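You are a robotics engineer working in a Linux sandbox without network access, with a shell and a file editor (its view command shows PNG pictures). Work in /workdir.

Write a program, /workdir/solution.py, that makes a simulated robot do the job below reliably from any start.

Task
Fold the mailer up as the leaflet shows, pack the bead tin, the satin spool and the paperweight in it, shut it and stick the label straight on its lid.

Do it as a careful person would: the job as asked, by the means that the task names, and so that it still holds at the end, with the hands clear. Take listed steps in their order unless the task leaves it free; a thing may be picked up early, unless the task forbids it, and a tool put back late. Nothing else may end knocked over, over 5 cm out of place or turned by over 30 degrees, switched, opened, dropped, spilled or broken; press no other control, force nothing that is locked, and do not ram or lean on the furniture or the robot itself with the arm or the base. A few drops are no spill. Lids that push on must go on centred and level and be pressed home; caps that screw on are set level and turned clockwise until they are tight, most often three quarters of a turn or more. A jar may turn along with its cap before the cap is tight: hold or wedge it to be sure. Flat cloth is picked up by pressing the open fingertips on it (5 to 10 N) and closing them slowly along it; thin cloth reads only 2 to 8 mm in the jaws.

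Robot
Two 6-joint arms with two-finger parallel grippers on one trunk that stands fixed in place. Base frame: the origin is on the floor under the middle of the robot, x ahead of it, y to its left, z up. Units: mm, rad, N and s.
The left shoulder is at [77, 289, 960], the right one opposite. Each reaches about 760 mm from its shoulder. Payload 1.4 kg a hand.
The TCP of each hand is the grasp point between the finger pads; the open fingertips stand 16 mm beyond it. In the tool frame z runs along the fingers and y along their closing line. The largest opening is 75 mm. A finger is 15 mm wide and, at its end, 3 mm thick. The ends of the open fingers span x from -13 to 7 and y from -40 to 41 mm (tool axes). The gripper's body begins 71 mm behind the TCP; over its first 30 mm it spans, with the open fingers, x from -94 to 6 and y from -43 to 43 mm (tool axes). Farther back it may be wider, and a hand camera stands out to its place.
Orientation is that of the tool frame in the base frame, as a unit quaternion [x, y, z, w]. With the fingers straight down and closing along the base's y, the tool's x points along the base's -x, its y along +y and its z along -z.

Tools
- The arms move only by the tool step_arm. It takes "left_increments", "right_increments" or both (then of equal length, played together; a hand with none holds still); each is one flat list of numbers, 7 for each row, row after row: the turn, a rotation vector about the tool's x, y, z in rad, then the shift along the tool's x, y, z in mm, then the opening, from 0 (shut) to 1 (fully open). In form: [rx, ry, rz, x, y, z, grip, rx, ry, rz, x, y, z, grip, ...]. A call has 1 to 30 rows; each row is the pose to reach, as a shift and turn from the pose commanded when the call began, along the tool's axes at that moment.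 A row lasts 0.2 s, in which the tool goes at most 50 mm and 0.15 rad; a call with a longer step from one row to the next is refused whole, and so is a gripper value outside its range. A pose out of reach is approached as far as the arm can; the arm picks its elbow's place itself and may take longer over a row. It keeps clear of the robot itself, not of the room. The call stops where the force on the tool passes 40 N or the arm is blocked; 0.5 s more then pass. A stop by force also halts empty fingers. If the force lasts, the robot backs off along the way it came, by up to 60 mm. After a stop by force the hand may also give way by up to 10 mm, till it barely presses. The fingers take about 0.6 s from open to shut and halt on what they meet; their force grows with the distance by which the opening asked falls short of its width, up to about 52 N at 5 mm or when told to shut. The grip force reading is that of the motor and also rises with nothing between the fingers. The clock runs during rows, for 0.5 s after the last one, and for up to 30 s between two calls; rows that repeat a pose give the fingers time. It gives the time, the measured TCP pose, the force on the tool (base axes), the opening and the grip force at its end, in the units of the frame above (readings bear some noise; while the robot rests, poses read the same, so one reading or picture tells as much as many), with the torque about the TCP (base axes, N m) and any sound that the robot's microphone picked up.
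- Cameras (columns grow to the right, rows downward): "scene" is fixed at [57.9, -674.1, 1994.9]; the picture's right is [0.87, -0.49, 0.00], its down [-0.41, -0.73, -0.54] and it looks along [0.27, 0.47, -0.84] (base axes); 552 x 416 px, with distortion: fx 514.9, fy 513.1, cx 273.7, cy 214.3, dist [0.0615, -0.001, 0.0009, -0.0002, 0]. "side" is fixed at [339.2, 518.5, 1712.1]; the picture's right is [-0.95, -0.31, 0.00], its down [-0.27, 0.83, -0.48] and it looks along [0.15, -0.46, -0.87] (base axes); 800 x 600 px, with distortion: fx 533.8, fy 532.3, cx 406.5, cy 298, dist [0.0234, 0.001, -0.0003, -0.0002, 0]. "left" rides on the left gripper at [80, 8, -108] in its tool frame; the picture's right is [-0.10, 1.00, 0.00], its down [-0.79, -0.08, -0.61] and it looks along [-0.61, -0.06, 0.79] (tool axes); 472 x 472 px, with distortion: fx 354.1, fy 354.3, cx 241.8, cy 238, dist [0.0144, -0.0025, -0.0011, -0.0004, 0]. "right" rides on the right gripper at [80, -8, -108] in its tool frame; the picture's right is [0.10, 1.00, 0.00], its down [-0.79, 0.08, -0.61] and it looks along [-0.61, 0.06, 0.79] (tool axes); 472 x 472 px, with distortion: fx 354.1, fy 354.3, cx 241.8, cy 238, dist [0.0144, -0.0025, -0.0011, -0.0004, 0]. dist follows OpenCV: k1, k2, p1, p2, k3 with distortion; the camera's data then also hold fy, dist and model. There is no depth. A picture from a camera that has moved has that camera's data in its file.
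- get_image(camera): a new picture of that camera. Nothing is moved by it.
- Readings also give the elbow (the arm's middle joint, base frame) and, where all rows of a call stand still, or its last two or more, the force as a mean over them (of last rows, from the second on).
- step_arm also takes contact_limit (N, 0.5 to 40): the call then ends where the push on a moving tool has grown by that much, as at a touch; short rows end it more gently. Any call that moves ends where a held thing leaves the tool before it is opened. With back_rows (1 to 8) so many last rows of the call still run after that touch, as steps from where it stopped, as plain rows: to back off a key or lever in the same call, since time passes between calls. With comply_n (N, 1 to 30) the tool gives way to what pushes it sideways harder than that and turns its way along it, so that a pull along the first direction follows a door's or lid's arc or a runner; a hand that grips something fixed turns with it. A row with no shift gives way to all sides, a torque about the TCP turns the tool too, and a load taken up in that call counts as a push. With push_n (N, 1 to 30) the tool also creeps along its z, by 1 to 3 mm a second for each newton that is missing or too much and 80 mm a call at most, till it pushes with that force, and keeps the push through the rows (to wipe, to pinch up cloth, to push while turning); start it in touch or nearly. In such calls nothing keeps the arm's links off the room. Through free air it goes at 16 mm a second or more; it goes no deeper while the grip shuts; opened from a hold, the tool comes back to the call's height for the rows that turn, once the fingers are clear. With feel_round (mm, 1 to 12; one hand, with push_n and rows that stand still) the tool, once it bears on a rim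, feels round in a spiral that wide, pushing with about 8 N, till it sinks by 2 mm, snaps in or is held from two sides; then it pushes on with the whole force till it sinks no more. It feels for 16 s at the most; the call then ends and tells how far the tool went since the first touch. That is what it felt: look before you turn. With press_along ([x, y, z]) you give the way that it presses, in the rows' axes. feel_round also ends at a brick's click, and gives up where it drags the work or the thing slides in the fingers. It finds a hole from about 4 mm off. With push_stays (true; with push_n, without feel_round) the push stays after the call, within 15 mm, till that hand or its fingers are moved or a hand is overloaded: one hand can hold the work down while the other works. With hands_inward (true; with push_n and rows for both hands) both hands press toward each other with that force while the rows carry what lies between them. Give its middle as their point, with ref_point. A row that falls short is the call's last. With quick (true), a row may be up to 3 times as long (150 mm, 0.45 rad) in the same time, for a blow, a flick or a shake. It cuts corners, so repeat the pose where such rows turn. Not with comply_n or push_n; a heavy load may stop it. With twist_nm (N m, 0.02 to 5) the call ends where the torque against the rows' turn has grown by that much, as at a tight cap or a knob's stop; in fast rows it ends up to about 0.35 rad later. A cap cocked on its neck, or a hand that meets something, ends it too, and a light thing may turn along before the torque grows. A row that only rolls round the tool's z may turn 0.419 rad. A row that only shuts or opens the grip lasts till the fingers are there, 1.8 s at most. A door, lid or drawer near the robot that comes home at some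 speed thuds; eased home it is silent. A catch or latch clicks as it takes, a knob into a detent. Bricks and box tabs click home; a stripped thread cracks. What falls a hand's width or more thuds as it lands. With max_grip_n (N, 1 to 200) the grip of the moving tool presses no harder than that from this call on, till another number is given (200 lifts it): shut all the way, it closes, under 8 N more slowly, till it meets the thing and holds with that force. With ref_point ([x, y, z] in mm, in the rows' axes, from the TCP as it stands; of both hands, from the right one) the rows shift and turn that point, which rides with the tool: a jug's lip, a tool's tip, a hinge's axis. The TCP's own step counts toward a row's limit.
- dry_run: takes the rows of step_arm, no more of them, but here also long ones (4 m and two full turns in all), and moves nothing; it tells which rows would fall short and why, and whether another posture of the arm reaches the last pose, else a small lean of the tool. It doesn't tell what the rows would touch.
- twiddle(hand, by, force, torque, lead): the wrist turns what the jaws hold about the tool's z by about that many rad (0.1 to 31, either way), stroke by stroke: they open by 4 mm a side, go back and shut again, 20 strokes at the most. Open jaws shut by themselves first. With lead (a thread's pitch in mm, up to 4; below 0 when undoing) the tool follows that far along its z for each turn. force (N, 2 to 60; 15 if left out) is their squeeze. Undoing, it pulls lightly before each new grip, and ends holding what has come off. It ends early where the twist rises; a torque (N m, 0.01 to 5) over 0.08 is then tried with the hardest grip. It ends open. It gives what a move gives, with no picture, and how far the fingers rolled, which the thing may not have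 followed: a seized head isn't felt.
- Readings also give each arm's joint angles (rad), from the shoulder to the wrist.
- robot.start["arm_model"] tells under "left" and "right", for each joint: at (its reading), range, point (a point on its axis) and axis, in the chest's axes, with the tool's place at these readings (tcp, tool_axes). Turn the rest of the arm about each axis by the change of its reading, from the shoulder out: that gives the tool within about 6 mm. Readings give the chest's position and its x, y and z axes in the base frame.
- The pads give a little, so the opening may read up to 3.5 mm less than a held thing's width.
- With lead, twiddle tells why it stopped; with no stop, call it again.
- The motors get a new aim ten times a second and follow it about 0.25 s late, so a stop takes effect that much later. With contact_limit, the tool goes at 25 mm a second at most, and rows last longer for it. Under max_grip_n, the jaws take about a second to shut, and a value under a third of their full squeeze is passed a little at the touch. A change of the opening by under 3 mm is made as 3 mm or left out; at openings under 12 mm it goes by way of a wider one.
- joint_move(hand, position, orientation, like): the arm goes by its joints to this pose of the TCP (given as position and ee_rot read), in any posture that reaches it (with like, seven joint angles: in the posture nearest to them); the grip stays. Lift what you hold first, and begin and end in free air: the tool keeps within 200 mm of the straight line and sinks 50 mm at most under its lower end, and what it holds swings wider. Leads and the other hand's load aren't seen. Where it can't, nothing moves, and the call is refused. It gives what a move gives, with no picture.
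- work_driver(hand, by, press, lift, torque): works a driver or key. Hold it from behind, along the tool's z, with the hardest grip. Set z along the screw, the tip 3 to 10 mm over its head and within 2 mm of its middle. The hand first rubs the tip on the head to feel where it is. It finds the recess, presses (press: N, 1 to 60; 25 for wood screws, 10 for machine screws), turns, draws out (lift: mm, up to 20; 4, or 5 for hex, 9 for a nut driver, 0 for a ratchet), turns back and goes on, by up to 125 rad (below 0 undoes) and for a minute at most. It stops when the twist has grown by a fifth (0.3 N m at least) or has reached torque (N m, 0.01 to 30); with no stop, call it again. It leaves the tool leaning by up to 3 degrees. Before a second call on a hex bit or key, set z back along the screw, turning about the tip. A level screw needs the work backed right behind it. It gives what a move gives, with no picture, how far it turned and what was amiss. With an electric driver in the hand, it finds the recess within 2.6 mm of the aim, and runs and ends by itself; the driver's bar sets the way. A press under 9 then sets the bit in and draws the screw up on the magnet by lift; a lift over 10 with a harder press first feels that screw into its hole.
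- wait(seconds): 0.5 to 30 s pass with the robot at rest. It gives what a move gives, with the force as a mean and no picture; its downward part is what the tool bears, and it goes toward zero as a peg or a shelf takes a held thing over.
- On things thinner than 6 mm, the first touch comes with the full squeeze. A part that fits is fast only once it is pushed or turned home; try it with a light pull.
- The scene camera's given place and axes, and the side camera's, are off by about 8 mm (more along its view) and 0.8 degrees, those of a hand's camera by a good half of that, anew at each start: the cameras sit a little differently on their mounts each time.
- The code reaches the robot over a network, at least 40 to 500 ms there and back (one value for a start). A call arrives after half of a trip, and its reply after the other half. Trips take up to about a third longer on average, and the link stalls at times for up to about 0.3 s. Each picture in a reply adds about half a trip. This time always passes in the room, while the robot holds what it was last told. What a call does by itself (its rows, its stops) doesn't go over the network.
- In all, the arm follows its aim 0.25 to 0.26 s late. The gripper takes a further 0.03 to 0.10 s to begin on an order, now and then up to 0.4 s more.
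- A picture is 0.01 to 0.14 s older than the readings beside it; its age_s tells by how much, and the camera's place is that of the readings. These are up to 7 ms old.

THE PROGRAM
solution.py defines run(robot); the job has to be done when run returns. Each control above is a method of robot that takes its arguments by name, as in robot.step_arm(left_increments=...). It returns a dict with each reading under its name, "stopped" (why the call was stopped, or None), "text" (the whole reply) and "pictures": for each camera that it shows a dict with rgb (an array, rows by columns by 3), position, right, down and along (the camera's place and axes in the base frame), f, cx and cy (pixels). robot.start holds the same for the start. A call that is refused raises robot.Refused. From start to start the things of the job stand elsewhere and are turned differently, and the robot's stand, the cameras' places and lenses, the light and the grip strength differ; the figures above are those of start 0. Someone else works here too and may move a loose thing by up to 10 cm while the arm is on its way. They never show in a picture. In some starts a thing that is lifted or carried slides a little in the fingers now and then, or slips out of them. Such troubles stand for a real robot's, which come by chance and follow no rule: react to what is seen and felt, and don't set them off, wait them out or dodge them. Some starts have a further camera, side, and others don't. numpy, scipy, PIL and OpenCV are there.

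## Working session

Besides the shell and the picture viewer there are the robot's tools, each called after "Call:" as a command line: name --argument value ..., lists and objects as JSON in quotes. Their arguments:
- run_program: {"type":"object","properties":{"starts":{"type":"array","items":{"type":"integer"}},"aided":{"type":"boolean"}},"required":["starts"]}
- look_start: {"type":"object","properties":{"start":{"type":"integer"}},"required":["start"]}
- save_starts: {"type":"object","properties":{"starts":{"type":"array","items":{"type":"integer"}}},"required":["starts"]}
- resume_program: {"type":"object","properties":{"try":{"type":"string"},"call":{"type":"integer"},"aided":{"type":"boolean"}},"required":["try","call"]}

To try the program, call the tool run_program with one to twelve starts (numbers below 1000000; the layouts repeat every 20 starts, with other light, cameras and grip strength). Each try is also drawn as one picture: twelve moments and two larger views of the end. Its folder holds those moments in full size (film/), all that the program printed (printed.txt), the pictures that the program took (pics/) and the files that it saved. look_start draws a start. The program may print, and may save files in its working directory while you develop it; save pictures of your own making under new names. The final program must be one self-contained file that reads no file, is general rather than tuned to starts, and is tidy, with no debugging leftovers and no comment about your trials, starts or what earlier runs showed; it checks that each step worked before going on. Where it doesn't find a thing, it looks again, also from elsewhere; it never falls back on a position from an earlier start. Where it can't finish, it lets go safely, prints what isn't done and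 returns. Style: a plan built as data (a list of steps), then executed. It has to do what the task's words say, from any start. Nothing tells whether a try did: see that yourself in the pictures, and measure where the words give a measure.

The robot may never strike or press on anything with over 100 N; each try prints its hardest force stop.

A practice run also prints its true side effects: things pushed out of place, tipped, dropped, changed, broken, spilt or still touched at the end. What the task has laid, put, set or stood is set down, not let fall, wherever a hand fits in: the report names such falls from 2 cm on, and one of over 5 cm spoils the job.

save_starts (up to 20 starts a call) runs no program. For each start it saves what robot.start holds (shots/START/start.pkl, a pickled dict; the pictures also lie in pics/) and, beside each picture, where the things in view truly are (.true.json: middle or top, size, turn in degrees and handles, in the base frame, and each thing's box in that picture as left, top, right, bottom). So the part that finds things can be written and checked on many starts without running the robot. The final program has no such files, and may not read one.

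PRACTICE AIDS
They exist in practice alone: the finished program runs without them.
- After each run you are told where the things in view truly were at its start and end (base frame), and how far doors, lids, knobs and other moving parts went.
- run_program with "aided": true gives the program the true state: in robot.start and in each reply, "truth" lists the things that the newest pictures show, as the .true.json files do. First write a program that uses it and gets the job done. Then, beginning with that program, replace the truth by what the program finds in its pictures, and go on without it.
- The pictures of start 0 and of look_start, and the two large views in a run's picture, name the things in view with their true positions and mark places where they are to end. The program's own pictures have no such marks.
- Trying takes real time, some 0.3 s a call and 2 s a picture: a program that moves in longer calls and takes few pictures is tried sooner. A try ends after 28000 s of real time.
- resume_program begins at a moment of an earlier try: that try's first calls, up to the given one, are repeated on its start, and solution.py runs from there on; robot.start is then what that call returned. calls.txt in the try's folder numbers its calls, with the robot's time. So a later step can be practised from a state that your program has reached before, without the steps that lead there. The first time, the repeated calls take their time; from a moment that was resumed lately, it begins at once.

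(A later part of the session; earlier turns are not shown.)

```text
truly, parts that move: mailer right inner wall turns from 90 (shut) to 0 (open) degrees: -0.1 at the start, -0.3 to 108.8 on the way, 90.1 at the end; mailer left outer wall turns from 90 (shut) to 0 (open) degrees: -0 at the start, -2.2 to 90.4 on the way, 89.6 at the end; mailer front wall turns from 90 (shut) to 0 (open) degrees: -0 at the start, -0 to 152.9 on the way, 89.3 at the end; mailer left front ear turns from 90 (shut) to 0 (open) degrees: -0 at the start, -47.4 to 154.7 on the way, 89.5 at the end; mailer right wall top turns from 90 (shut) to 0 (open) degrees: -0 at the start, -0.3 to 99.4 on the way, 89.2 at the end; mailer left wall top turns from 90 (shut) to 0 (open) degrees: 0 at the start, -0.7 to 99.2 on the way, 89.9 at the end; mailer right outer wall turns from 90 (shut) to 0 (open) degrees: 0 at the start, -4.8 to 90.4 on the way, 89.6 at the end; mailer left back ear turns from 90 (shut) to 0 (open) degrees: 0 at the start, -26.7 to 146.3 on the way, 89.5 at the end
END 32 tries 2444.4

start 79: the program ran to its end; ended at 2182 s after 880 calls; force stops 0; side effects: none; picture: runs/096_start79/film.png
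truly, at the start (base frame, mm): mailer middle [303.0, 193.0, 741.0], turned -57.0 degrees; bead tin middle [375.0, -124.0, 758.0], turned -83.0 degrees; mailer inside top [307.0, 195.0, 743.0], turned -57.0 degrees; satin spool middle [287.0, -126.0, 758.0], turned -83.0 degrees; paperweight middle [462.0, -109.0, 758.0], turned -77.0 degrees; label middle [299.0, 531.0, 815.0], turned -95.0 degrees; mailer left outer wall middle [238.0, 293.0, 741.0], turned to -0.0 degrees (shut 90.0, open 0.0); mailer left back ear middle [314.0, 330.0, 741.0], turned to 0.0 degrees (shut 90.0, open 0.0); mailer back wall middle [375.0, 240.0, 741.0], turned to -0.0 degrees (shut 90.0, open 0.0); mailer left wall top middle [219.0, 322.0, 741.0], turned to 0.0 degrees (shut 90.0, open 0.0); mailer left front ear middle [173.0, 238.0, 741.0], turned to -0.0 degrees (shut 90.0, open 0.0); mailer left inner wall middle [200.0, 351.0, 741.0], turned to 0.0 degrees (shut 90.0, open 0.0); mailer front wall middle [232.0, 146.0, 741.0], turned to 0.0 degrees (shut 90.0, open 0.0); mailer left lid wing middle [390.0, 369.0, 741.0], turned to 0.0 degrees (shut 90.0, open 0.0); mailer lid middle [445.0, 286.0, 741.0], turned to -0.0 degrees (shut 90.0, open 0.0); mailer right back ear middle [433.0, 148.0, 741.0], turned to 0.0 degrees (shut 90.0, open 0.0)
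truly, at the end (base frame, mm): mailer middle [419.0, 84.0, 741.0], turned -109.0 degrees; bead tin middle [375.0, -124.0, 758.0], turned -83.0 degrees; mailer inside top [423.0, 83.0, 743.0], turned -109.0 degrees; satin spool middle [287.0, -126.0, 758.0], turned -83.0 degrees; paperweight middle [462.0, -109.0, 758.0], turned -77.0 degrees; label middle [299.0, 532.0, 815.0], turned -95.0 degrees; mailer right lid wing middle [439.0, -28.0, 857.0], turned to -0.6 degrees (shut 90.0, open 0.0); mailer tuck flap middle [472.0, 66.0, 937.0], turned to 0.4 degrees (shut 90.0, open 0.0); mailer left inner wall middle [451.0, 178.0, 809.0], turned to 72.2 degrees (shut 90.0, open 0.0); mailer right wall top middle [392.0, 4.0, 805.0], turned to 88.1 degrees (shut 90.0, open 0.0); mailer left lid wing middle [504.0, 161.0, 857.0], turned to -0.5 degrees (shut 90.0, open 0.0); mailer left wall top middle [461.0, 205.0, 795.0], turned to 34.8 degrees (shut 90.0, open 0.0); mailer left front ear middle [419.0, 176.0, 772.0], turned to 87.4 degrees (shut 90.0, open 0.0); order picking board middle [375.0, -119.0, 744.0], turned -83.0 degrees; mailer lid middle [471.0, 67.0, 857.0], turned to -0.3 degrees (shut 90.0, open 0.0); mailer right outer wall middle [390.0, 1.0, 773.0], turned to 89.6 degrees (shut 90.0, open 0.0)
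truly, parts that move: mailer left outer wall turns from 90 (shut) to 0 (open) degrees: -0 at the start, -8 to 90.5 on the way, 51.9 at the end; mailer left back ear turns from 90 (shut) to 0 (open) degrees: 0 at the start, -23.3 to 148.2 on the way, 86.2 at the end; mailer back wall turns from 90 (shut) to 0 (open) degrees: -0 at the start, -0 to 152.5 on the way, 89.5 at the end; mailer left wall top turns from 90 (shut) to 0 (open) degrees: 0 at the start, -0.5 to 60.9 on the way, 34.8 at the end; mailer left front ear turns from 90 (shut) to 0 (open) degrees: -0 at the start, -28 to 150 on the way, 87.4 at the end; mailer left inner wall turns from 90 (shut) to 0 (open) degrees: 0 at the start, -0.5 to 132.6 on the way, 72.2 at the end; mailer front wall turns from 90 (shut) to 0 (open) degrees: 0 at the start, 0 to 147.9 on the way, 90 at the end; mailer left lid wing turns from 90 (shut) to 0 (open) degrees: 0 at the start, -5.5 to 0 on the way, -0.5 at the end
STOP could not roll the left side

start 80: the program ran to its end; ended at 2144 s after 835 calls; force stops 0; side effects: none; picture: runs/096_start80/film.png
truly, at the start (base frame, mm): mailer middle [403.0, 73.0, 741.0], turned -71.0 degrees; bead tin middle [478.0, -280.0, 758.0], turned -98.0 degrees; mailer inside top [407.0, 75.0, 743.0], turned -71.0 degrees; satin spool middle [392.0, -260.0, 758.0], turned -98.0 degrees; paperweight middle [565.0, -287.0, 758.0], turned -92.0 degrees; label middle [434.0, 377.0, 815.0], turned -93.0 degrees; mailer front wall middle [322.0, 46.0, 741.0], turned to 0.0 degrees (shut 90.0, open 0.0); mailer left front ear middle [289.0, 150.0, 741.0], turned to -0.0 degrees (shut 90.0, open 0.0); mailer right front ear middle [358.0, -56.0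, 741.0], turned to -0.0 degrees (shut 90.0, open 0.0); mailer left outer wall middle [365.0, 187.0, 741.0], turned to -0.0 degrees (shut 90.0, open 0.0); mailer left wall top middle [354.0, 220.0, 741.0], turned to 0.0 degrees (shut 90.0, open 0.0); mailer left inner wall middle [343.0, 253.0, 741.0], turned to 0.0 degrees (shut 90.0, open 0.0); mailer right outer wall middle [441.0, -40.0, 741.0], turned to -0.0 degrees (shut 90.0, open 0.0); mailer back wall middle [484.0, 101.0, 741.0], turned to -0.0 degrees (shut 90.0, open 0.0); mailer left back ear middle [448.0, 203.0, 741.0], turned to 0.0 degrees (shut 90.0, open 0.0); mailer right wall top middle [452.0, -73.0, 741.0], turned to 0.0 degrees (shut 90.0, open 0.0)
truly, at the end (base frame, mm): mailer middle [393.0, 11.0, 741.0], turned -108.0 degrees; bead tin middle [478.0, -280.0, 758.0], turned -98.0 degrees; mailer inside top [397.0, 10.0, 743.0], turned -108.0 degrees; satin spool middle [392.0, -260.0, 758.0], turned -98.0 degrees; paperweight middle [565.0, -287.0, 758.0], turned -92.0 degrees; label middle [434.0, 377.0, 815.0], turned -93.0 degrees; mailer right lid wing middle [413.0, -101.0, 857.0], turned to -0.5 degrees (shut 90.0, open 0.0); mailer tuck flap middle [445.0, -6.0, 937.0], turned to 0.3 degrees (shut 90.0, open 0.0); mailer right wall top middle [366.0, -70.0, 805.0], turned to 88.6 degrees (shut 90.0, open 0.0); mailer left inner wall middle [424.0, 105.0, 810.0], turned to 71.1 degrees (shut 90.0, open 0.0); mailer left lid wing middle [476.0, 89.0, 857.0], turned to -0.0 degrees (shut 90.0, open 0.0); mailer left wall top middle [433.0, 132.0, 795.0], turned to 34.7 degrees (shut 90.0, open 0.0); mailer right outer wall middle [365.0, -73.0, 773.0], turned to 89.6 degrees (shut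 90.0, open 0.0); mailer lid middle [444.0, -6.0, 857.0], turned to -0.2 degrees (shut 90.0, open 0.0); mailer right inner wall middle [367.0, -66.0, 774.0], turned to 90.7 degrees (shut 90.0, open 0.0); mailer left front ear middle [392.0, 101.0, 771.0], turned to 89.3 degrees (shut 90.0, open 0.0)
truly, parts that move: mailer front wall turns from 90 (shut) to 0 (open) degrees: 0 at the start, -0.2 to 148.1 on the way, 90.8 at the end; mailer left front ear turns from 90 (shut) to 0 (open) degrees: -0 at the start, -27.9 to 156.8 on the way, 89.3 at the end; mailer right front ear turns from 90 (shut) to 0 (open) degrees: -0 at the start, -27.8 to 157.7 on the way, 89.5 at the end; mailer left outer wall turns from 90 (shut) to 0 (open) degrees: -0 at the start, -0.1 to 90.5 on the way, 51.9 at the end; mailer left wall top turns from 90 (shut) to 0 (open) degrees: 0 at the start, -0.7 to 60.9 on the way, 34.7 at the end; mailer left inner wall turns from 90 (shut) to 0 (open) degrees: 0 at the start, -0.1 to 129.1 on the way, 71.1 at the end; mailer right outer wall turns from 90 (shut) to 0 (open) degrees: -0 at the start, -3.7 to 90.4 on the way, 89.6 at the end; mailer back wall turns from 90 (shut) to 0 (open) degrees: -0 at the start, -0 to 154 on the way, 90 at the end
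STOP could not roll the left side

start 81: the program ran to its end; ended at 2499 s after 907 calls; force stops 0; side effects: none; picture: runs/096_start81/film.png
truly, at the start (base frame, mm): mailer middle [327.0, 89.0, 741.0], turned -99.0 degrees; bead tin middle [379.0, -203.0, 758.0], turned -76.0 degrees; mailer inside top [331.0, 89.0, 743.0], turned -99.0 degrees; satin spool middle [291.0, -215.0, 758.0], turned -76.0 degrees; paperweight middle [463.0, -178.0, 758.0], turned -70.0 degrees; label middle [277.0, 418.0, 815.0], turned -96.0 degrees; mailer right inner wall middle [298.0, -98.0, 741.0], turned to 0.0 degrees (shut 90.0, open 0.0); mailer right wall top middle [304.0, -64.0, 741.0], turned to 0.0 degrees (shut 90.0, open 0.0); order picking board middle [378.0, -198.0, 744.0], turned -76.0 degrees; mailer right outer wall middle [309.0, -29.0, 741.0], turned to -0.0 degrees (shut 90.0, open 0.0); mailer right back ear middle [394.0, -31.0, 741.0], turned to 0.0 degrees (shut 90.0, open 0.0); mailer left front ear middle [260.0, 210.0, 741.0], turned to -0.0 degrees (shut 90.0, open 0.0); mailer left outer wall middle [345.0, 208.0, 741.0], turned to -0.0 degrees (shut 90.0, open 0.0); mailer front wall middle [242.0, 102.0, 741.0], turned to 0.0 degrees (shut 90.0, open 0.0); mailer right front ear middle [227.0, -6.0, 741.0], turned to -0.0 degrees (shut 90.0, open 0.0); mailer left wall top middle [350.0, 243.0, 741.0], turned to 0.0 degrees (shut 90.0, open 0.0)
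truly, at the end (base frame, mm): mailer middle [411.0, 26.0, 741.0], turned -109.0 degrees; bead tin middle [380.0, -206.0, 758.0], turned -75.0 degrees; mailer inside top [414.0, 25.0, 743.0], turned -109.0 degrees; satin spool middle [292.0, -219.0, 758.0], turned -75.0 degrees; paperweight middle [463.0, -179.0, 758.0], turned -69.0 degrees; label middle [277.0, 418.0, 815.0], turned -96.0 degrees; mailer right lid wing middle [431.0, -86.0, 857.0], turned to -0.3 degrees (shut 90.0, open 0.0); mailer tuck flap middle [463.0, 8.0, 937.0], turned to 0.5 degrees (shut 90.0, open 0.0); mailer right wall top middle [383.0, -54.0, 805.0], turned to 88.8 degrees (shut 90.0, open 0.0); mailer left inner wall middle [442.0, 120.0, 809.0], turned to 72.0 degrees (shut 90.0, open 0.0); label feeder middle [314.0, 414.0, 777.0], turned -96.0 degrees; mailer lid middle [463.0, 8.0, 857.0], turned to -0.2 degrees (shut 90.0, open 0.0); mailer left lid wing middle [495.0, 103.0, 857.0], turned to 0.1 degrees (shut 90.0, open 0.0); mailer right outer wall middle [382.0, -58.0, 773.0], turned to 89.6 degrees (shut 90.0, open 0.0); mailer left wall top middle [452.0, 147.0, 795.0], turned to 34.8 degrees (shut 90.0, open 0.0); mailer right inner wall middle [384.0, -51.0, 774.0], turned to 90.6 degrees (shut 90.0, open 0.0)
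truly, parts that move: mailer right inner wall turns from 90 (shut) to 0 (open) degrees: 0 at the start, -0.5 to 111.7 on the way, 90.6 at the end; mailer right wall top turns from 90 (shut) to 0 (open) degrees: 0 at the start, -0.2 to 99 on the way, 88.8 at the end; mailer right outer wall turns from 90 (shut) to 0 (open) degrees: -0 at the start, -3.6 to 90.4 on the way, 89.6 at the end; mailer right back ear turns from 90 (shut) to 0 (open) degrees: 0 at the start, -55.6 to 151.9 on the way, 89.5 at the end; mailer left front ear turns from 90 (shut) to 0 (open) degrees: -0 at the start, -28.2 to 151 on the way, 88 at the end; mailer left outer wall turns from 90 (shut) to 0 (open) degrees: -0 at the start, -0.1 to 90.5 on the way, 51.9 at the end; mailer front wall turns from 90 (shut) to 0 (open) degrees: 0 at the start, 0 to 148.6 on the way, 90.8 at the end; mailer right front ear turns from 90 (shut) to 0 (open) degrees: -0 at the start, -28.8 to 154.3 on the way, 89.5 at the end
STOP could not roll the left side

start 82: the program ran to its end; ended at 2147 s after 850 calls; force stops 0; side effects: none; picture: runs/096_start82/film.png
truly, at the start (base frame, mm): mailer middle [299.0, 158.0, 741.0], turned -79.0 degrees; bead tin middle [390.0, -183.0, 758.0], turned 67.0 degrees; mailer inside top [303.0, 159.0, 743.0], turned -79.0 degrees; satin spool middle [468.0, -225.0, 758.0], turned 67.0 degrees; paperweight middle [307.0, -154.0, 758.0], turned 73.0 degrees; label middle [341.0, 496.0, 815.0], turned -86.0 degrees; mailer back wall middle [383.0, 174.0, 741.0], turned to -0.0 degrees (shut 90.0, open 0.0); mailer left back ear middle [361.0, 280.0, 741.0], turned to 0.0 degrees (shut 90.0, open 0.0); mailer left outer wall middle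 [277.0, 276.0, 741.0], turned to -0.0 degrees (shut 90.0, open 0.0); mailer lid middle [465.0, 189.0, 741.0], turned to -0.0 degrees (shut 90.0, open 0.0); mailer left wall top middle [270.0, 310.0, 741.0], turned to 0.0 degrees (shut 90.0, open 0.0); mailer left lid wing middle [447.0, 288.0, 741.0], turned to 0.0 degrees (shut 90.0, open 0.0); mailer front wall middle [215.0, 142.0, 741.0], turned to 0.0 degrees (shut 90.0, open 0.0); mailer right back ear middle [401.0, 67.0, 741.0], turned to 0.0 degrees (shut 90.0, open 0.0); mailer left front ear middle [196.0, 249.0, 741.0], turned to -0.0 degrees (shut 90.0, open 0.0); mailer right outer wall middle [321.0, 40.0, 741.0], turned to -0.0 degrees (shut 90.0, open 0.0)
truly, at the end (base frame, mm): mailer middle [411.0, 26.0, 741.0], turned -109.0 degrees; bead tin middle [390.0, -183.0, 758.0], turned 67.0 degrees; mailer inside top [415.0, 25.0, 743.0], turned -109.0 degrees; satin spool middle [468.0, -225.0, 758.0], turned 67.0 degrees; paperweight middle [307.0, -154.0, 758.0], turned 73.0 degrees; label middle [341.0, 496.0, 815.0], turned -86.0 degrees; mailer right lid wing middle [430.0, -86.0, 857.0], turned to -0.4 degrees (shut 90.0, open 0.0); mailer tuck flap middle [464.0, 8.0, 937.0], turned to 0.3 degrees (shut 90.0, open 0.0); mailer right wall top middle [383.0, -54.0, 805.0], turned to 89.0 degrees (shut 90.0, open 0.0); mailer left inner wall middle [443.0, 120.0, 809.0], turned to 71.7 degrees (shut 90.0, open 0.0); mailer left lid wing middle [496.0, 103.0, 857.0], turned to -0.0 degrees (shut 90.0, open 0.0); mailer left wall top middle [453.0, 147.0, 795.0], turned to 34.6 degrees (shut 90.0, open 0.0); mailer left front ear middle [411.0, 117.0, 771.0], turned to 88.5 degrees (shut 90.0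, open 0.0); mailer right outer wall middle [382.0, -57.0, 773.0], turned to 89.6 degrees (shut 90.0, open 0.0); mailer right inner wall middle [384.0, -51.0, 774.0], turned to 90.4 degrees (shut 90.0, open 0.0); order picking board middle [388.0, -188.0, 744.0], turned 67.0 degrees
truly, parts that move: mailer back wall turns from 90 (shut) to 0 (open) degrees: -0 at the start, -0 to 148.7 on the way, 89.4 at the end; mailer left back ear turns from 90 (shut) to 0 (open) degrees: 0 at the start, -15.1 to 150.5 on the way, 87.4 at the end; mailer left outer wall turns from 90 (shut) to 0 (open) degrees: -0 at the start, -0.1 to 90.5 on the way, 51.9 at the end; mailer lid turns from 90 (shut) to 0 (open) degrees: -0 at the start, -4.7 to 11.4 on the way, -0 at the end; mailer left wall top turns from 90 (shut) to 0 (open) degrees: 0 at the start, -0.7 to 60.8 on the way, 34.6 at the end; mailer left lid wing turns from 90 (shut) to 0 (open) degrees: 0 at the start, 0 to 0 on the way, -0 at the end; mailer front wall turns from 90 (shut) to 0 (open) degrees: 0 at the start, -0.1 to 148.7 on the way, 90.5 at the end; mailer right back ear turns from 90 (shut) to 0 (open) degrees: 0 at the start, -30.7 to 148 on the way, 89.5 at the end
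roll the right side: the card does not give way
STOP could not roll the left side

start 85: the program ran to its end; ended at 1998 s after 755 calls; force stops 0; side effects: none; picture: runs/096_start85/film.png
truly, at the start (base frame, mm): mailer middle [456.0, 39.0, 741.0], turned -70.0 degrees; bead tin middle [451.0, -263.0, 758.0], turned -81.0 degrees; mailer inside top [460.0, 40.0, 743.0], turned -70.0 degrees; satin spool middle [362.0, -267.0, 758.0], turned -81.0 degrees; paperweight middle [537.0, -245.0, 758.0], turned -75.0 degrees; label middle [385.0, 387.0, 815.0], turned -107.0 degrees; label feeder middle [421.0, 376.0, 777.0], turned -107.0 degrees; mailer left inner wall middle [391.0, 217.0, 741.0], turned to 0.0 degrees (shut 90.0, open 0.0); mailer left wall top middle [403.0, 184.0, 741.0], turned to 0.0 degrees (shut 90.0, open 0.0); order picking board middle [450.0, -258.0, 744.0], turned -81.0 degrees; mailer left outer wall middle [415.0, 152.0, 741.0], turned to -0.0 degrees (shut 90.0, open 0.0); mailer left front ear middle [340.0, 112.0, 741.0], turned to -0.0 degrees (shut 90.0, open 0.0); mailer left back ear middle [498.0, 170.0, 741.0], turned to 0.0 degrees (shut 90.0, open 0.0)
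truly, at the end (base frame, mm): mailer middle [397.0, 6.0, 741.0], turned -110.0 degrees; bead tin middle [451.0, -263.0, 758.0], turned -81.0 degrees; mailer inside top [401.0, 4.0, 743.0], turned -110.0 degrees; satin spool middle [362.0, -267.0, 758.0], turned -81.0 degrees; paperweight middle [537.0, -245.0, 758.0], turned -75.0 degrees; label middle [385.0, 387.0, 815.0], turned -107.0 degrees; mailer right lid wing middle [414.0, -107.0, 857.0], turned to -0.1 degrees (shut 90.0, open 0.0); mailer tuck flap middle [450.0, -14.0, 937.0], turned to 0.3 degrees (shut 90.0, open 0.0); mailer right wall top middle [367.0, -74.0, 805.0], turned to 88.4 degrees (shut 90.0, open 0.0); mailer left inner wall middle [431.0, 98.0, 809.0], turned to 71.7 degrees (shut 90.0, open 0.0); mailer left lid wing middle [484.0, 81.0, 857.0], turned to 0.0 degrees (shut 90.0, open 0.0); mailer left wall top middle [441.0, 125.0, 795.0], turned to 34.7 degrees (shut 90.0, open 0.0); mailer left front ear middle [398.0, 96.0, 772.0], turned to 89.2 degrees (shut 90.0, open 0.0); mailer right outer wall middle [366.0, -77.0, 773.0], turned to 89.6 degrees (shut 90.0, open 0.0); mailer right inner wall middle [369.0, -71.0, 774.0], turned to 90.9 degrees (shut 90.0, open 0.0); mailer lid middle [449.0, -13.0, 857.0], turned to -0.1 degrees (shut 90.0, open 0.0)
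truly, parts that move: mailer left inner wall turns from 90 (shut) to 0 (open) degrees: 0 at the start, -0.3 to 132.6 on the way, 71.7 at the end; mailer left wall top turns from 90 (shut) to 0 (open) degrees: 0 at the start, -0.8 to 60.8 on the way, 34.7 at the end; mailer left outer wall turns from 90 (shut) to 0 (open) degrees: -0 at the start, -0.2 to 90.5 on the way, 51.9 at the end; mailer left front ear turns from 90 (shut) to 0 (open) degrees: -0 at the start, -32 to 156.6 on the way, 89.2 at the end; mailer left back ear turns from 90 (shut) to 0 (open) degrees: 0 at the start, -27.8 to 151.3 on the way, 89.2 at the end; mailer right front ear turns from 90 (shut) to 0 (open) degrees: -0 at the start, -28.7 to 154.4 on the way, 89.5 at the end; mailer right inner wall turns from 90 (shut) to 0 (open) degrees: 0 at the start, -0.3 to 110.3 on the way, 90.9 at the end; mailer left lid wing turns from 90 (shut) to 0 (open) degrees: 0 at the start, 0 to 0 on the way, 0 at the end
STOP could not roll the left side

start 87: the program ran to its end; ended at 2040 s after 755 calls; force stops 0; side effects: none; picture: runs/096_start87/film.png
truly, at the start (base frame, mm): mailer middle [324.0, 187.0, 741.0], turned -78.0 degrees; bead tin middle [297.0, -205.0, 758.0], turned -94.0 degrees; mailer inside top [328.0, 188.0, 743.0], turned -78.0 degrees; satin spool middle [209.0, -190.0, 758.0], turned -94.0 degrees; paperweight middle [385.0, -205.0, 758.0], turned -88.0 degrees; label middle [332.0, 489.0, 815.0], turned -88.0 degrees; mailer right front ear middle [264.0, 64.0, 741.0], turned to -0.0 degrees (shut 90.0, open 0.0); mailer right inner wall middle [363.0, 2.0, 741.0], turned to 0.0 degrees (shut 90.0, open 0.0); mailer right wall top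 middle [356.0, 36.0, 741.0], turned to 0.0 degrees (shut 90.0, open 0.0); mailer right outer wall middle [349.0, 70.0, 741.0], turned to -0.0 degrees (shut 90.0, open 0.0); mailer left outer wall middle [299.0, 305.0, 741.0], turned to -0.0 degrees (shut 90.0, open 0.0); mailer front wall middle [241.0, 170.0, 741.0], turned to 0.0 degrees (shut 90.0, open 0.0); mailer left front ear middle [219.0, 276.0, 741.0], turned to -0.0 degrees (shut 90.0, open 0.0); mailer back wall middle [408.0, 205.0, 741.0], turned to -0.0 degrees (shut 90.0, open 0.0); mailer left back ear middle [384.0, 311.0, 741.0], turned to 0.0 degrees (shut 90.0, open 0.0); mailer left wall top middle [292.0, 339.0, 741.0], turned to 0.0 degrees (shut 90.0, open 0.0)
truly, at the end (base frame, mm): mailer middle [387.0, 178.0, 741.0], turned -83.0 degrees; bead tin middle [297.0, -205.0, 758.0], turned -94.0 degrees; mailer inside top [391.0, 178.0, 743.0], turned -83.0 degrees; satin spool middle [209.0, -190.0, 758.0], turned -94.0 degrees; paperweight middle [385.0, -205.0, 758.0], turned -88.0 degrees; label middle [332.0, 489.0, 815.0], turned -88.0 degrees; mailer left lid wing middle [438.0, 286.0, 857.0], turned to -0.0 degrees (shut 90.0, open 0.0); mailer tuck flap middle [457.0, 187.0, 936.0], turned to 0.2 degrees (shut 90.0, open 0.0); mailer left front ear middle [344.0, 259.0, 773.0], turned to 88.3 degrees (shut 90.0, open 0.0); mailer lid middle [451.0, 186.0, 856.0], turned to 0.5 degrees (shut 90.0, open 0.0); mailer left back ear middle [409.0, 267.0, 774.0], turned to 87.6 degrees (shut 90.0, open 0.0); mailer left inner wall middle [363.0, 366.0, 742.0], turned to -0.2 degrees (shut 90.0, open 0.0); mailer left wall top middle [367.0, 332.0, 742.0], turned to 0.6 degrees (shut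 90.0, open 0.0); mailer left outer wall middle [372.0, 297.0, 742.0], turned to 0.1 degrees (shut 90.0, open 0.0); mailer front wall middle [331.0, 171.0, 773.0], turned to 86.1 degrees (shut 90.0, open 0.0); label feeder middle [370.0, 490.0, 777.0], turned -88.0 degrees
truly, parts that move: mailer right front ear turns from 90 (shut) to 0 (open) degrees: -0 at the start, -48 to 156.1 on the way, 88.9 at the end; mailer right inner wall turns from 90 (shut) to 0 (open) degrees: 0 at the start, -0.2 to 130.4 on the way, 73.4 at the end; mailer right wall top turns from 90 (shut) to 0 (open) degrees: 0 at the start, -0.5 to 60.9 on the way, 34.7 at the end; mailer right outer wall turns from 90 (shut) to 0 (open) degrees: -0 at the start, -3.8 to 90.5 on the way, 51.9 at the end; mailer left outer wall turns from 90 (shut) to 0 (open) degrees: -0 at the start, -0.1 to 1.2 on the way, 0.1 at the end; mailer front wall turns from 90 (shut) to 0 (open) degrees: 0 at the start, 0 to 153.5 on the way, 86.1 at the end; mailer left front ear turns from 90 (shut) to 0 (open) degrees: -0 at the start, -48.6 to 152.3 on the way, 88.3 at the end; mailer back wall turns from 90 (shut) to 0 (open) degrees: -0 at the start, -0 to 148.3 on the way, 84.6 at the end
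square the back wall: the arm stopped short: out of reach
drawing back: the arm stopped short: out of reach
drawing back: the arm stopped short: out of reach
STOP could not roll the right side

start 92: the program ran to its end; ended at 2487 s after 897 calls; force stops 0; side effects: none; picture: runs/096_start92/film.png
truly, at the start (base frame, mm): mailer middle [449.0, 78.0, 741.0], turned -121.0 degrees; bead tin middle [457.0, -239.0, 758.0], turned 65.0 degrees; mailer inside top [452.0, 76.0, 743.0], turned -121.0 degrees; satin spool middle [533.0, -285.0, 758.0], turned 65.0 degrees; paperweight middle [375.0, -207.0, 758.0], turned 71.0 degrees; label middle [375.0, 423.0, 815.0], turned -80.0 degrees; mailer front wall middle [376.0, 121.0, 741.0], turned to 0.0 degrees (shut 90.0, open 0.0); mailer left front ear middle [432.0, 214.0, 741.0], turned to -0.0 degrees (shut 90.0, open 0.0); mailer left outer wall middle [510.0, 181.0, 741.0], turned to -0.0 degrees (shut 90.0, open 0.0); mailer right front ear middle [321.0, 27.0, 741.0], turned to -0.0 degrees (shut 90.0, open 0.0); mailer left wall top middle [528.0, 211.0, 741.0], turned to 0.0 degrees (shut 90.0, open 0.0); mailer left inner wall middle [545.0, 240.0, 741.0], turned to 0.0 degrees (shut 90.0, open 0.0); mailer right outer wall middle [388.0, -26.0, 741.0], turned to -0.0 degrees (shut 90.0, open 0.0); label feeder middle [412.0, 430.0, 777.0], turned -80.0 degrees; mailer back wall middle [523.0, 34.0, 741.0], turned to -0.0 degrees (shut 90.0, open 0.0); mailer left back ear middle [577.0, 128.0, 741.0], turned to 0.0 degrees (shut 90.0, open 0.0)
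truly, at the end (base frame, mm): mailer middle [385.0, 96.0, 741.0], turned -116.0 degrees; label middle [380.0, 95.0, 804.0], turned -117.0 degrees; mailer right wall top middle [348.0, 19.0, 805.0], turned to 89.4 degrees (shut 90.0, open 0.0); mailer left wall top middle [423.0, 172.0, 805.0], turned to 89.8 degrees (shut 90.0, open 0.0); mailer left front ear middle [395.0, 186.0, 772.0], turned to 89.5 degrees (shut 90.0, open 0.0); mailer front wall middle [336.0, 120.0, 773.0], turned to 89.2 degrees (shut 90.0, open 0.0); mailer tuck flap middle [339.0, 118.0, 772.0], turned to 88.4 degrees (shut 90.0, open 0.0); mailer lid middle [386.0, 96.0, 802.0], turned to 91.2 degrees (shut 90.0, open 0.0); mailer left lid wing middle [419.0, 162.0, 779.0], turned to 97.5 degrees (shut 90.0, open 0.0); mailer right outer wall middle [346.0, 16.0, 773.0], turned to 89.6 degrees (shut 90.0, open 0.0); mailer right lid wing middle [354.0, 29.0, 779.0], turned to 98.5 degrees (shut 90.0, open 0.0); mailer left outer wall middle [424.0, 175.0, 773.0], turned to 89.6 degrees (shut 90.0, open 0.0); mailer right inner wall middle [349.0, 23.0, 774.0], turned to 89.9 degrees (shut 90.0, open 0.0); mailer left inner wall middle [421.0, 169.0, 774.0], turned to 89.5 degrees (shut 90.0, open 0.0); label feeder middle [412.0, 430.0, 777.0], turned -80.0 degrees; mailer back wall middle [433.0, 72.0, 773.0], turned to 91.2 degrees (shut 90.0, open 0.0)
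truly, parts that move: mailer front wall turns from 90 (shut) to 0 (open) degrees: 0 at the start, 0 to 147.7 on the way, 89.2 at the end; mailer left front ear turns from 90 (shut) to 0 (open) degrees: -0 at the start, -27.9 to 155.3 on the way, 89.5 at the end; mailer left outer wall turns from 90 (shut) to 0 (open) degrees: -0 at the start, -0.4 to 90.4 on the way, 89.6 at the end; mailer right front ear turns from 90 (shut) to 0 (open) degrees: -0 at the start, -27 to 154.1 on the way, 89.5 at the end; mailer left wall top turns from 90 (shut) to 0 (open) degrees: 0 at the start, -0.7 to 99.3 on the way, 89.8 at the end; mailer left inner wall turns from 90 (shut) to 0 (open) degrees: 0 at the start, -0.2 to 110.1 on the way, 89.5 at the end; mailer right outer wall turns from 90 (shut) to 0 (open) degrees: -0 at the start, -5.1 to 90.4 on the way, 89.6 at the end; mailer back wall turns from 90 (shut) to 0 (open) degrees: -0 at the start, -0 to 152.8 on the way, 91.2 at the end
END 31 tries 2484.2

start 93: the program ran to its end; ended at 1932 s after 804 calls; force stops 0; side effects: none; picture: runs/096_start93/film.png
truly, at the start (base frame, mm): mailer middle [462.0, 134.0, 741.0], turned -88.0 degrees; bead tin middle [476.0, -182.0, 758.0], turned -72.0 degrees; mailer inside top [466.0, 134.0, 743.0], turned -88.0 degrees; satin spool middle [390.0, -201.0, 758.0], turned -72.0 degrees; paperweight middle [558.0, -150.0, 758.0], turned -66.0 degrees; label middle [464.0, 478.0, 815.0], turned -119.0 degrees; label feeder middle [497.0, 460.0, 777.0], turned -119.0 degrees; mailer left inner wall middle [457.0, 323.0, 741.0], turned to 0.0 degrees (shut 90.0, open 0.0); mailer left front ear middle [375.0, 240.0, 741.0], turned to -0.0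 degrees (shut 90.0, open 0.0); mailer left wall top middle [458.0, 288.0, 741.0], turned to 0.0 degrees (shut 90.0, open 0.0); mailer left outer wall middle [459.0, 254.0, 741.0], turned to -0.0 degrees (shut 90.0, open 0.0); order picking board middle [475.0, -177.0, 744.0], turned -72.0 degrees; mailer front wall middle [377.0, 131.0, 741.0], turned to 0.0 degrees (shut 90.0, open 0.0)
truly, at the end (base frame, mm): mailer middle [354.0, 162.0, 741.0], turned -99.0 degrees; bead tin middle [476.0, -182.0, 758.0], turned -72.0 degrees; mailer inside top [358.0, 161.0, 743.0], turned -99.0 degrees; satin spool middle [390.0, -201.0, 758.0], turned -72.0 degrees; paperweight middle [558.0, -150.0, 758.0], turned -66.0 degrees; label middle [464.0, 478.0, 815.0], turned -119.0 degrees; mailer tuck flap middle [412.0, 153.0, 937.0], turned to 0.2 degrees (shut 90.0, open 0.0); mailer left inner wall middle [370.0, 260.0, 810.0], turned to 71.2 degrees (shut 90.0, open 0.0); mailer left lid wing middle [426.0, 252.0, 857.0], turned to -0.0 degrees (shut 90.0, open 0.0); mailer left wall top middle [374.0, 288.0, 794.0], turned to 34.7 degrees (shut 90.0, open 0.0); mailer left front ear middle [338.0, 251.0, 772.0], turned to 89.1 degrees (shut 90.0, open 0.0); mailer lid middle [410.0, 153.0, 857.0], turned to -0.9 degrees (shut 90.0, open 0.0); mailer right lid wing middle [395.0, 54.0, 857.0], turned to -0.5 degrees (shut 90.0, open 0.0); mailer front wall middle [301.0, 170.0, 773.0], turned to 89.8 degrees (shut 90.0, open 0.0); mailer left outer wall middle [371.0, 268.0, 766.0], turned to 51.6 degrees (shut 90.0, open 0.0); mailer left back ear middle [398.0, 242.0, 772.0], turned to 85.9 degrees (shut 90.0, open 0.0)
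truly, parts that move: mailer left inner wall turns from 90 (shut) to 0 (open) degrees: 0 at the start, 0 to 135.9 on the way, 71.2 at the end; mailer left front ear turns from 90 (shut) to 0 (open) degrees: -0 at the start, -27.5 to 155.9 on the way, 89.1 at the end; mailer left wall top turns from 90 (shut) to 0 (open) degrees: 0 at the start, -0.7 to 60.8 on the way, 34.7 at the end; mailer left outer wall turns from 90 (shut) to 0 (open) degrees: -0 at the start, -0.6 to 90.5 on the way, 51.6 at the end; mailer front wall turns from 90 (shut) to 0 (open) degrees: 0 at the start, 0 to 147.5 on the way, 89.8 at the end; mailer left back ear turns from 90 (shut) to 0 (open) degrees: 0 at the start, -14.2 to 147.4 on the way, 85.9 at the end; mailer left lid wing turns from 90 (shut) to 0 (open) degrees: 0 at the start, 0 to 0 on the way, -0 at the end; mailer back wall turns from 90 (shut) to 0 (open) degrees: -0 at the start, -0 to 148.6 on the way, 89.2 at the end
roll the left side: the arm stopped short: out of reach
roll the left side: the arm stopped short: out of reach
roll the left side: the arm stopped short: out of reach
STOP could not roll the left side

start 97: the program ran to its end; ended at 1690 s after 674 calls; force stops 0; side effects: none; picture: runs/096_start97/film.png
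truly, at the start (base frame, mm): mailer middle [321.0, 126.0, 741.0], turned -75.0 degrees; bead tin middle [302.0, -227.0, 758.0], turned -106.0 degrees; mailer inside top [325.0, 127.0, 743.0], turned -75.0 degrees; satin spool middle [220.0, -194.0, 758.0], turned -106.0 degrees; paperweight middle [388.0, -246.0, 758.0], turned -100.0 degrees; label middle [349.0, 403.0, 815.0], turned -56.0 degrees; mailer right inner wall middle [369.0, -57.0, 741.0], turned to 0.0 degrees (shut 90.0, open 0.0); mailer right wall top middle [360.0, -24.0, 741.0], turned to 0.0 degrees (shut 90.0, open 0.0); mailer right front ear middle [267.0, -1.0, 741.0], turned to -0.0 degrees (shut 90.0, open 0.0); mailer right outer wall middle [352.0, 9.0, 741.0], turned to -0.0 degrees (shut 90.0, open 0.0); order picking board middle [304.0, -222.0, 744.0], turned -106.0 degrees; mailer front wall middle [239.0, 104.0, 741.0], turned to 0.0 degrees (shut 90.0, open 0.0); mailer back wall middle [404.0, 147.0, 741.0], turned to -0.0 degrees (shut 90.0, open 0.0); mailer left outer wall middle [291.0, 242.0, 741.0], turned to -0.0 degrees (shut 90.0, open 0.0); mailer left front ear middle [212.0, 209.0, 741.0], turned to -0.0 degrees (shut 90.0, open 0.0); mailer left back ear middle [375.0, 252.0, 741.0], turned to 0.0 degrees (shut 90.0, open 0.0)
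truly, at the end (base frame, mm): mailer middle [418.0, 63.0, 741.0], turned -104.0 degrees; bead tin middle [302.0, -227.0, 758.0], turned -106.0 degrees; mailer inside top [422.0, 62.0, 743.0], turned -104.0 degrees; satin spool middle [220.0, -194.0, 758.0], turned -106.0 degrees; paperweight middle [388.0, -246.0, 758.0], turned -100.0 degrees; label middle [349.0, 403.0, 815.0], turned -56.0 degrees; mailer right lid wing middle [456.0, -50.0, 857.0], turned to -0.1 degrees (shut 90.0, open 0.0); mailer right inner wall middle [395.0, -33.0, 809.0], turned to 72.3 degrees (shut 90.0, open 0.0); mailer tuck flap middle [485.0, 46.0, 937.0], turned to 0.4 degrees (shut 90.0, open 0.0); mailer right wall top middle [388.0, -61.0, 795.0], turned to 34.7 degrees (shut 90.0, open 0.0); mailer right front ear middle [366.0, -15.0, 773.0], turned to 84.7 degrees (shut 90.0, open 0.0); mailer right outer wall middle [393.0, -42.0, 766.0], turned to 51.8 degrees (shut 90.0, open 0.0); label feeder middle [381.0, 424.0, 777.0], turned -56.0 degrees; order picking board middle [304.0, -222.0, 744.0], turned -106.0 degrees; mailer lid middle [479.0, 48.0, 857.0], turned to -0.1 degrees (shut 90.0, open 0.0); mailer right back ear middle [430.0, -29.0, 773.0], turned to 86.4 degrees (shut 90.0, open 0.0)
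truly, parts that move: mailer right inner wall turns from 90 (shut) to 0 (open) degrees: 0 at the start, -0.3 to 132.1 on the way, 72.3 at the end; mailer right wall top turns from 90 (shut) to 0 (open) degrees: 0 at the start, -0.4 to 60.9 on the way, 34.7 at the end; mailer right front ear turns from 90 (shut) to 0 (open) degrees: -0 at the start, -27.8 to 146.3 on the way, 84.7 at the end; mailer right outer wall turns from 90 (shut) to 0 (open) degrees: -0 at the start, -0.2 to 90.5 on the way, 51.8 at the end; mailer front wall turns from 90 (shut) to 0 (open) degrees: 0 at the start, -0.3 to 148.3 on the way, 85.9 at the end; mailer back wall turns from 90 (shut) to 0 (open) degrees: -0 at the start, -0 to 152.4 on the way, 85.7 at the end; mailer left outer wall turns from 90 (shut) to 0 (open) degrees: -0 at the start, -5.7 to 0.7 on the way, 0.1 at the end; mailer left front ear turns from 90 (shut) to 0 (open) degrees: -0 at the start, -27.8 to 152.9 on the way, 88.3 at the end
STOP could not roll the right side
```

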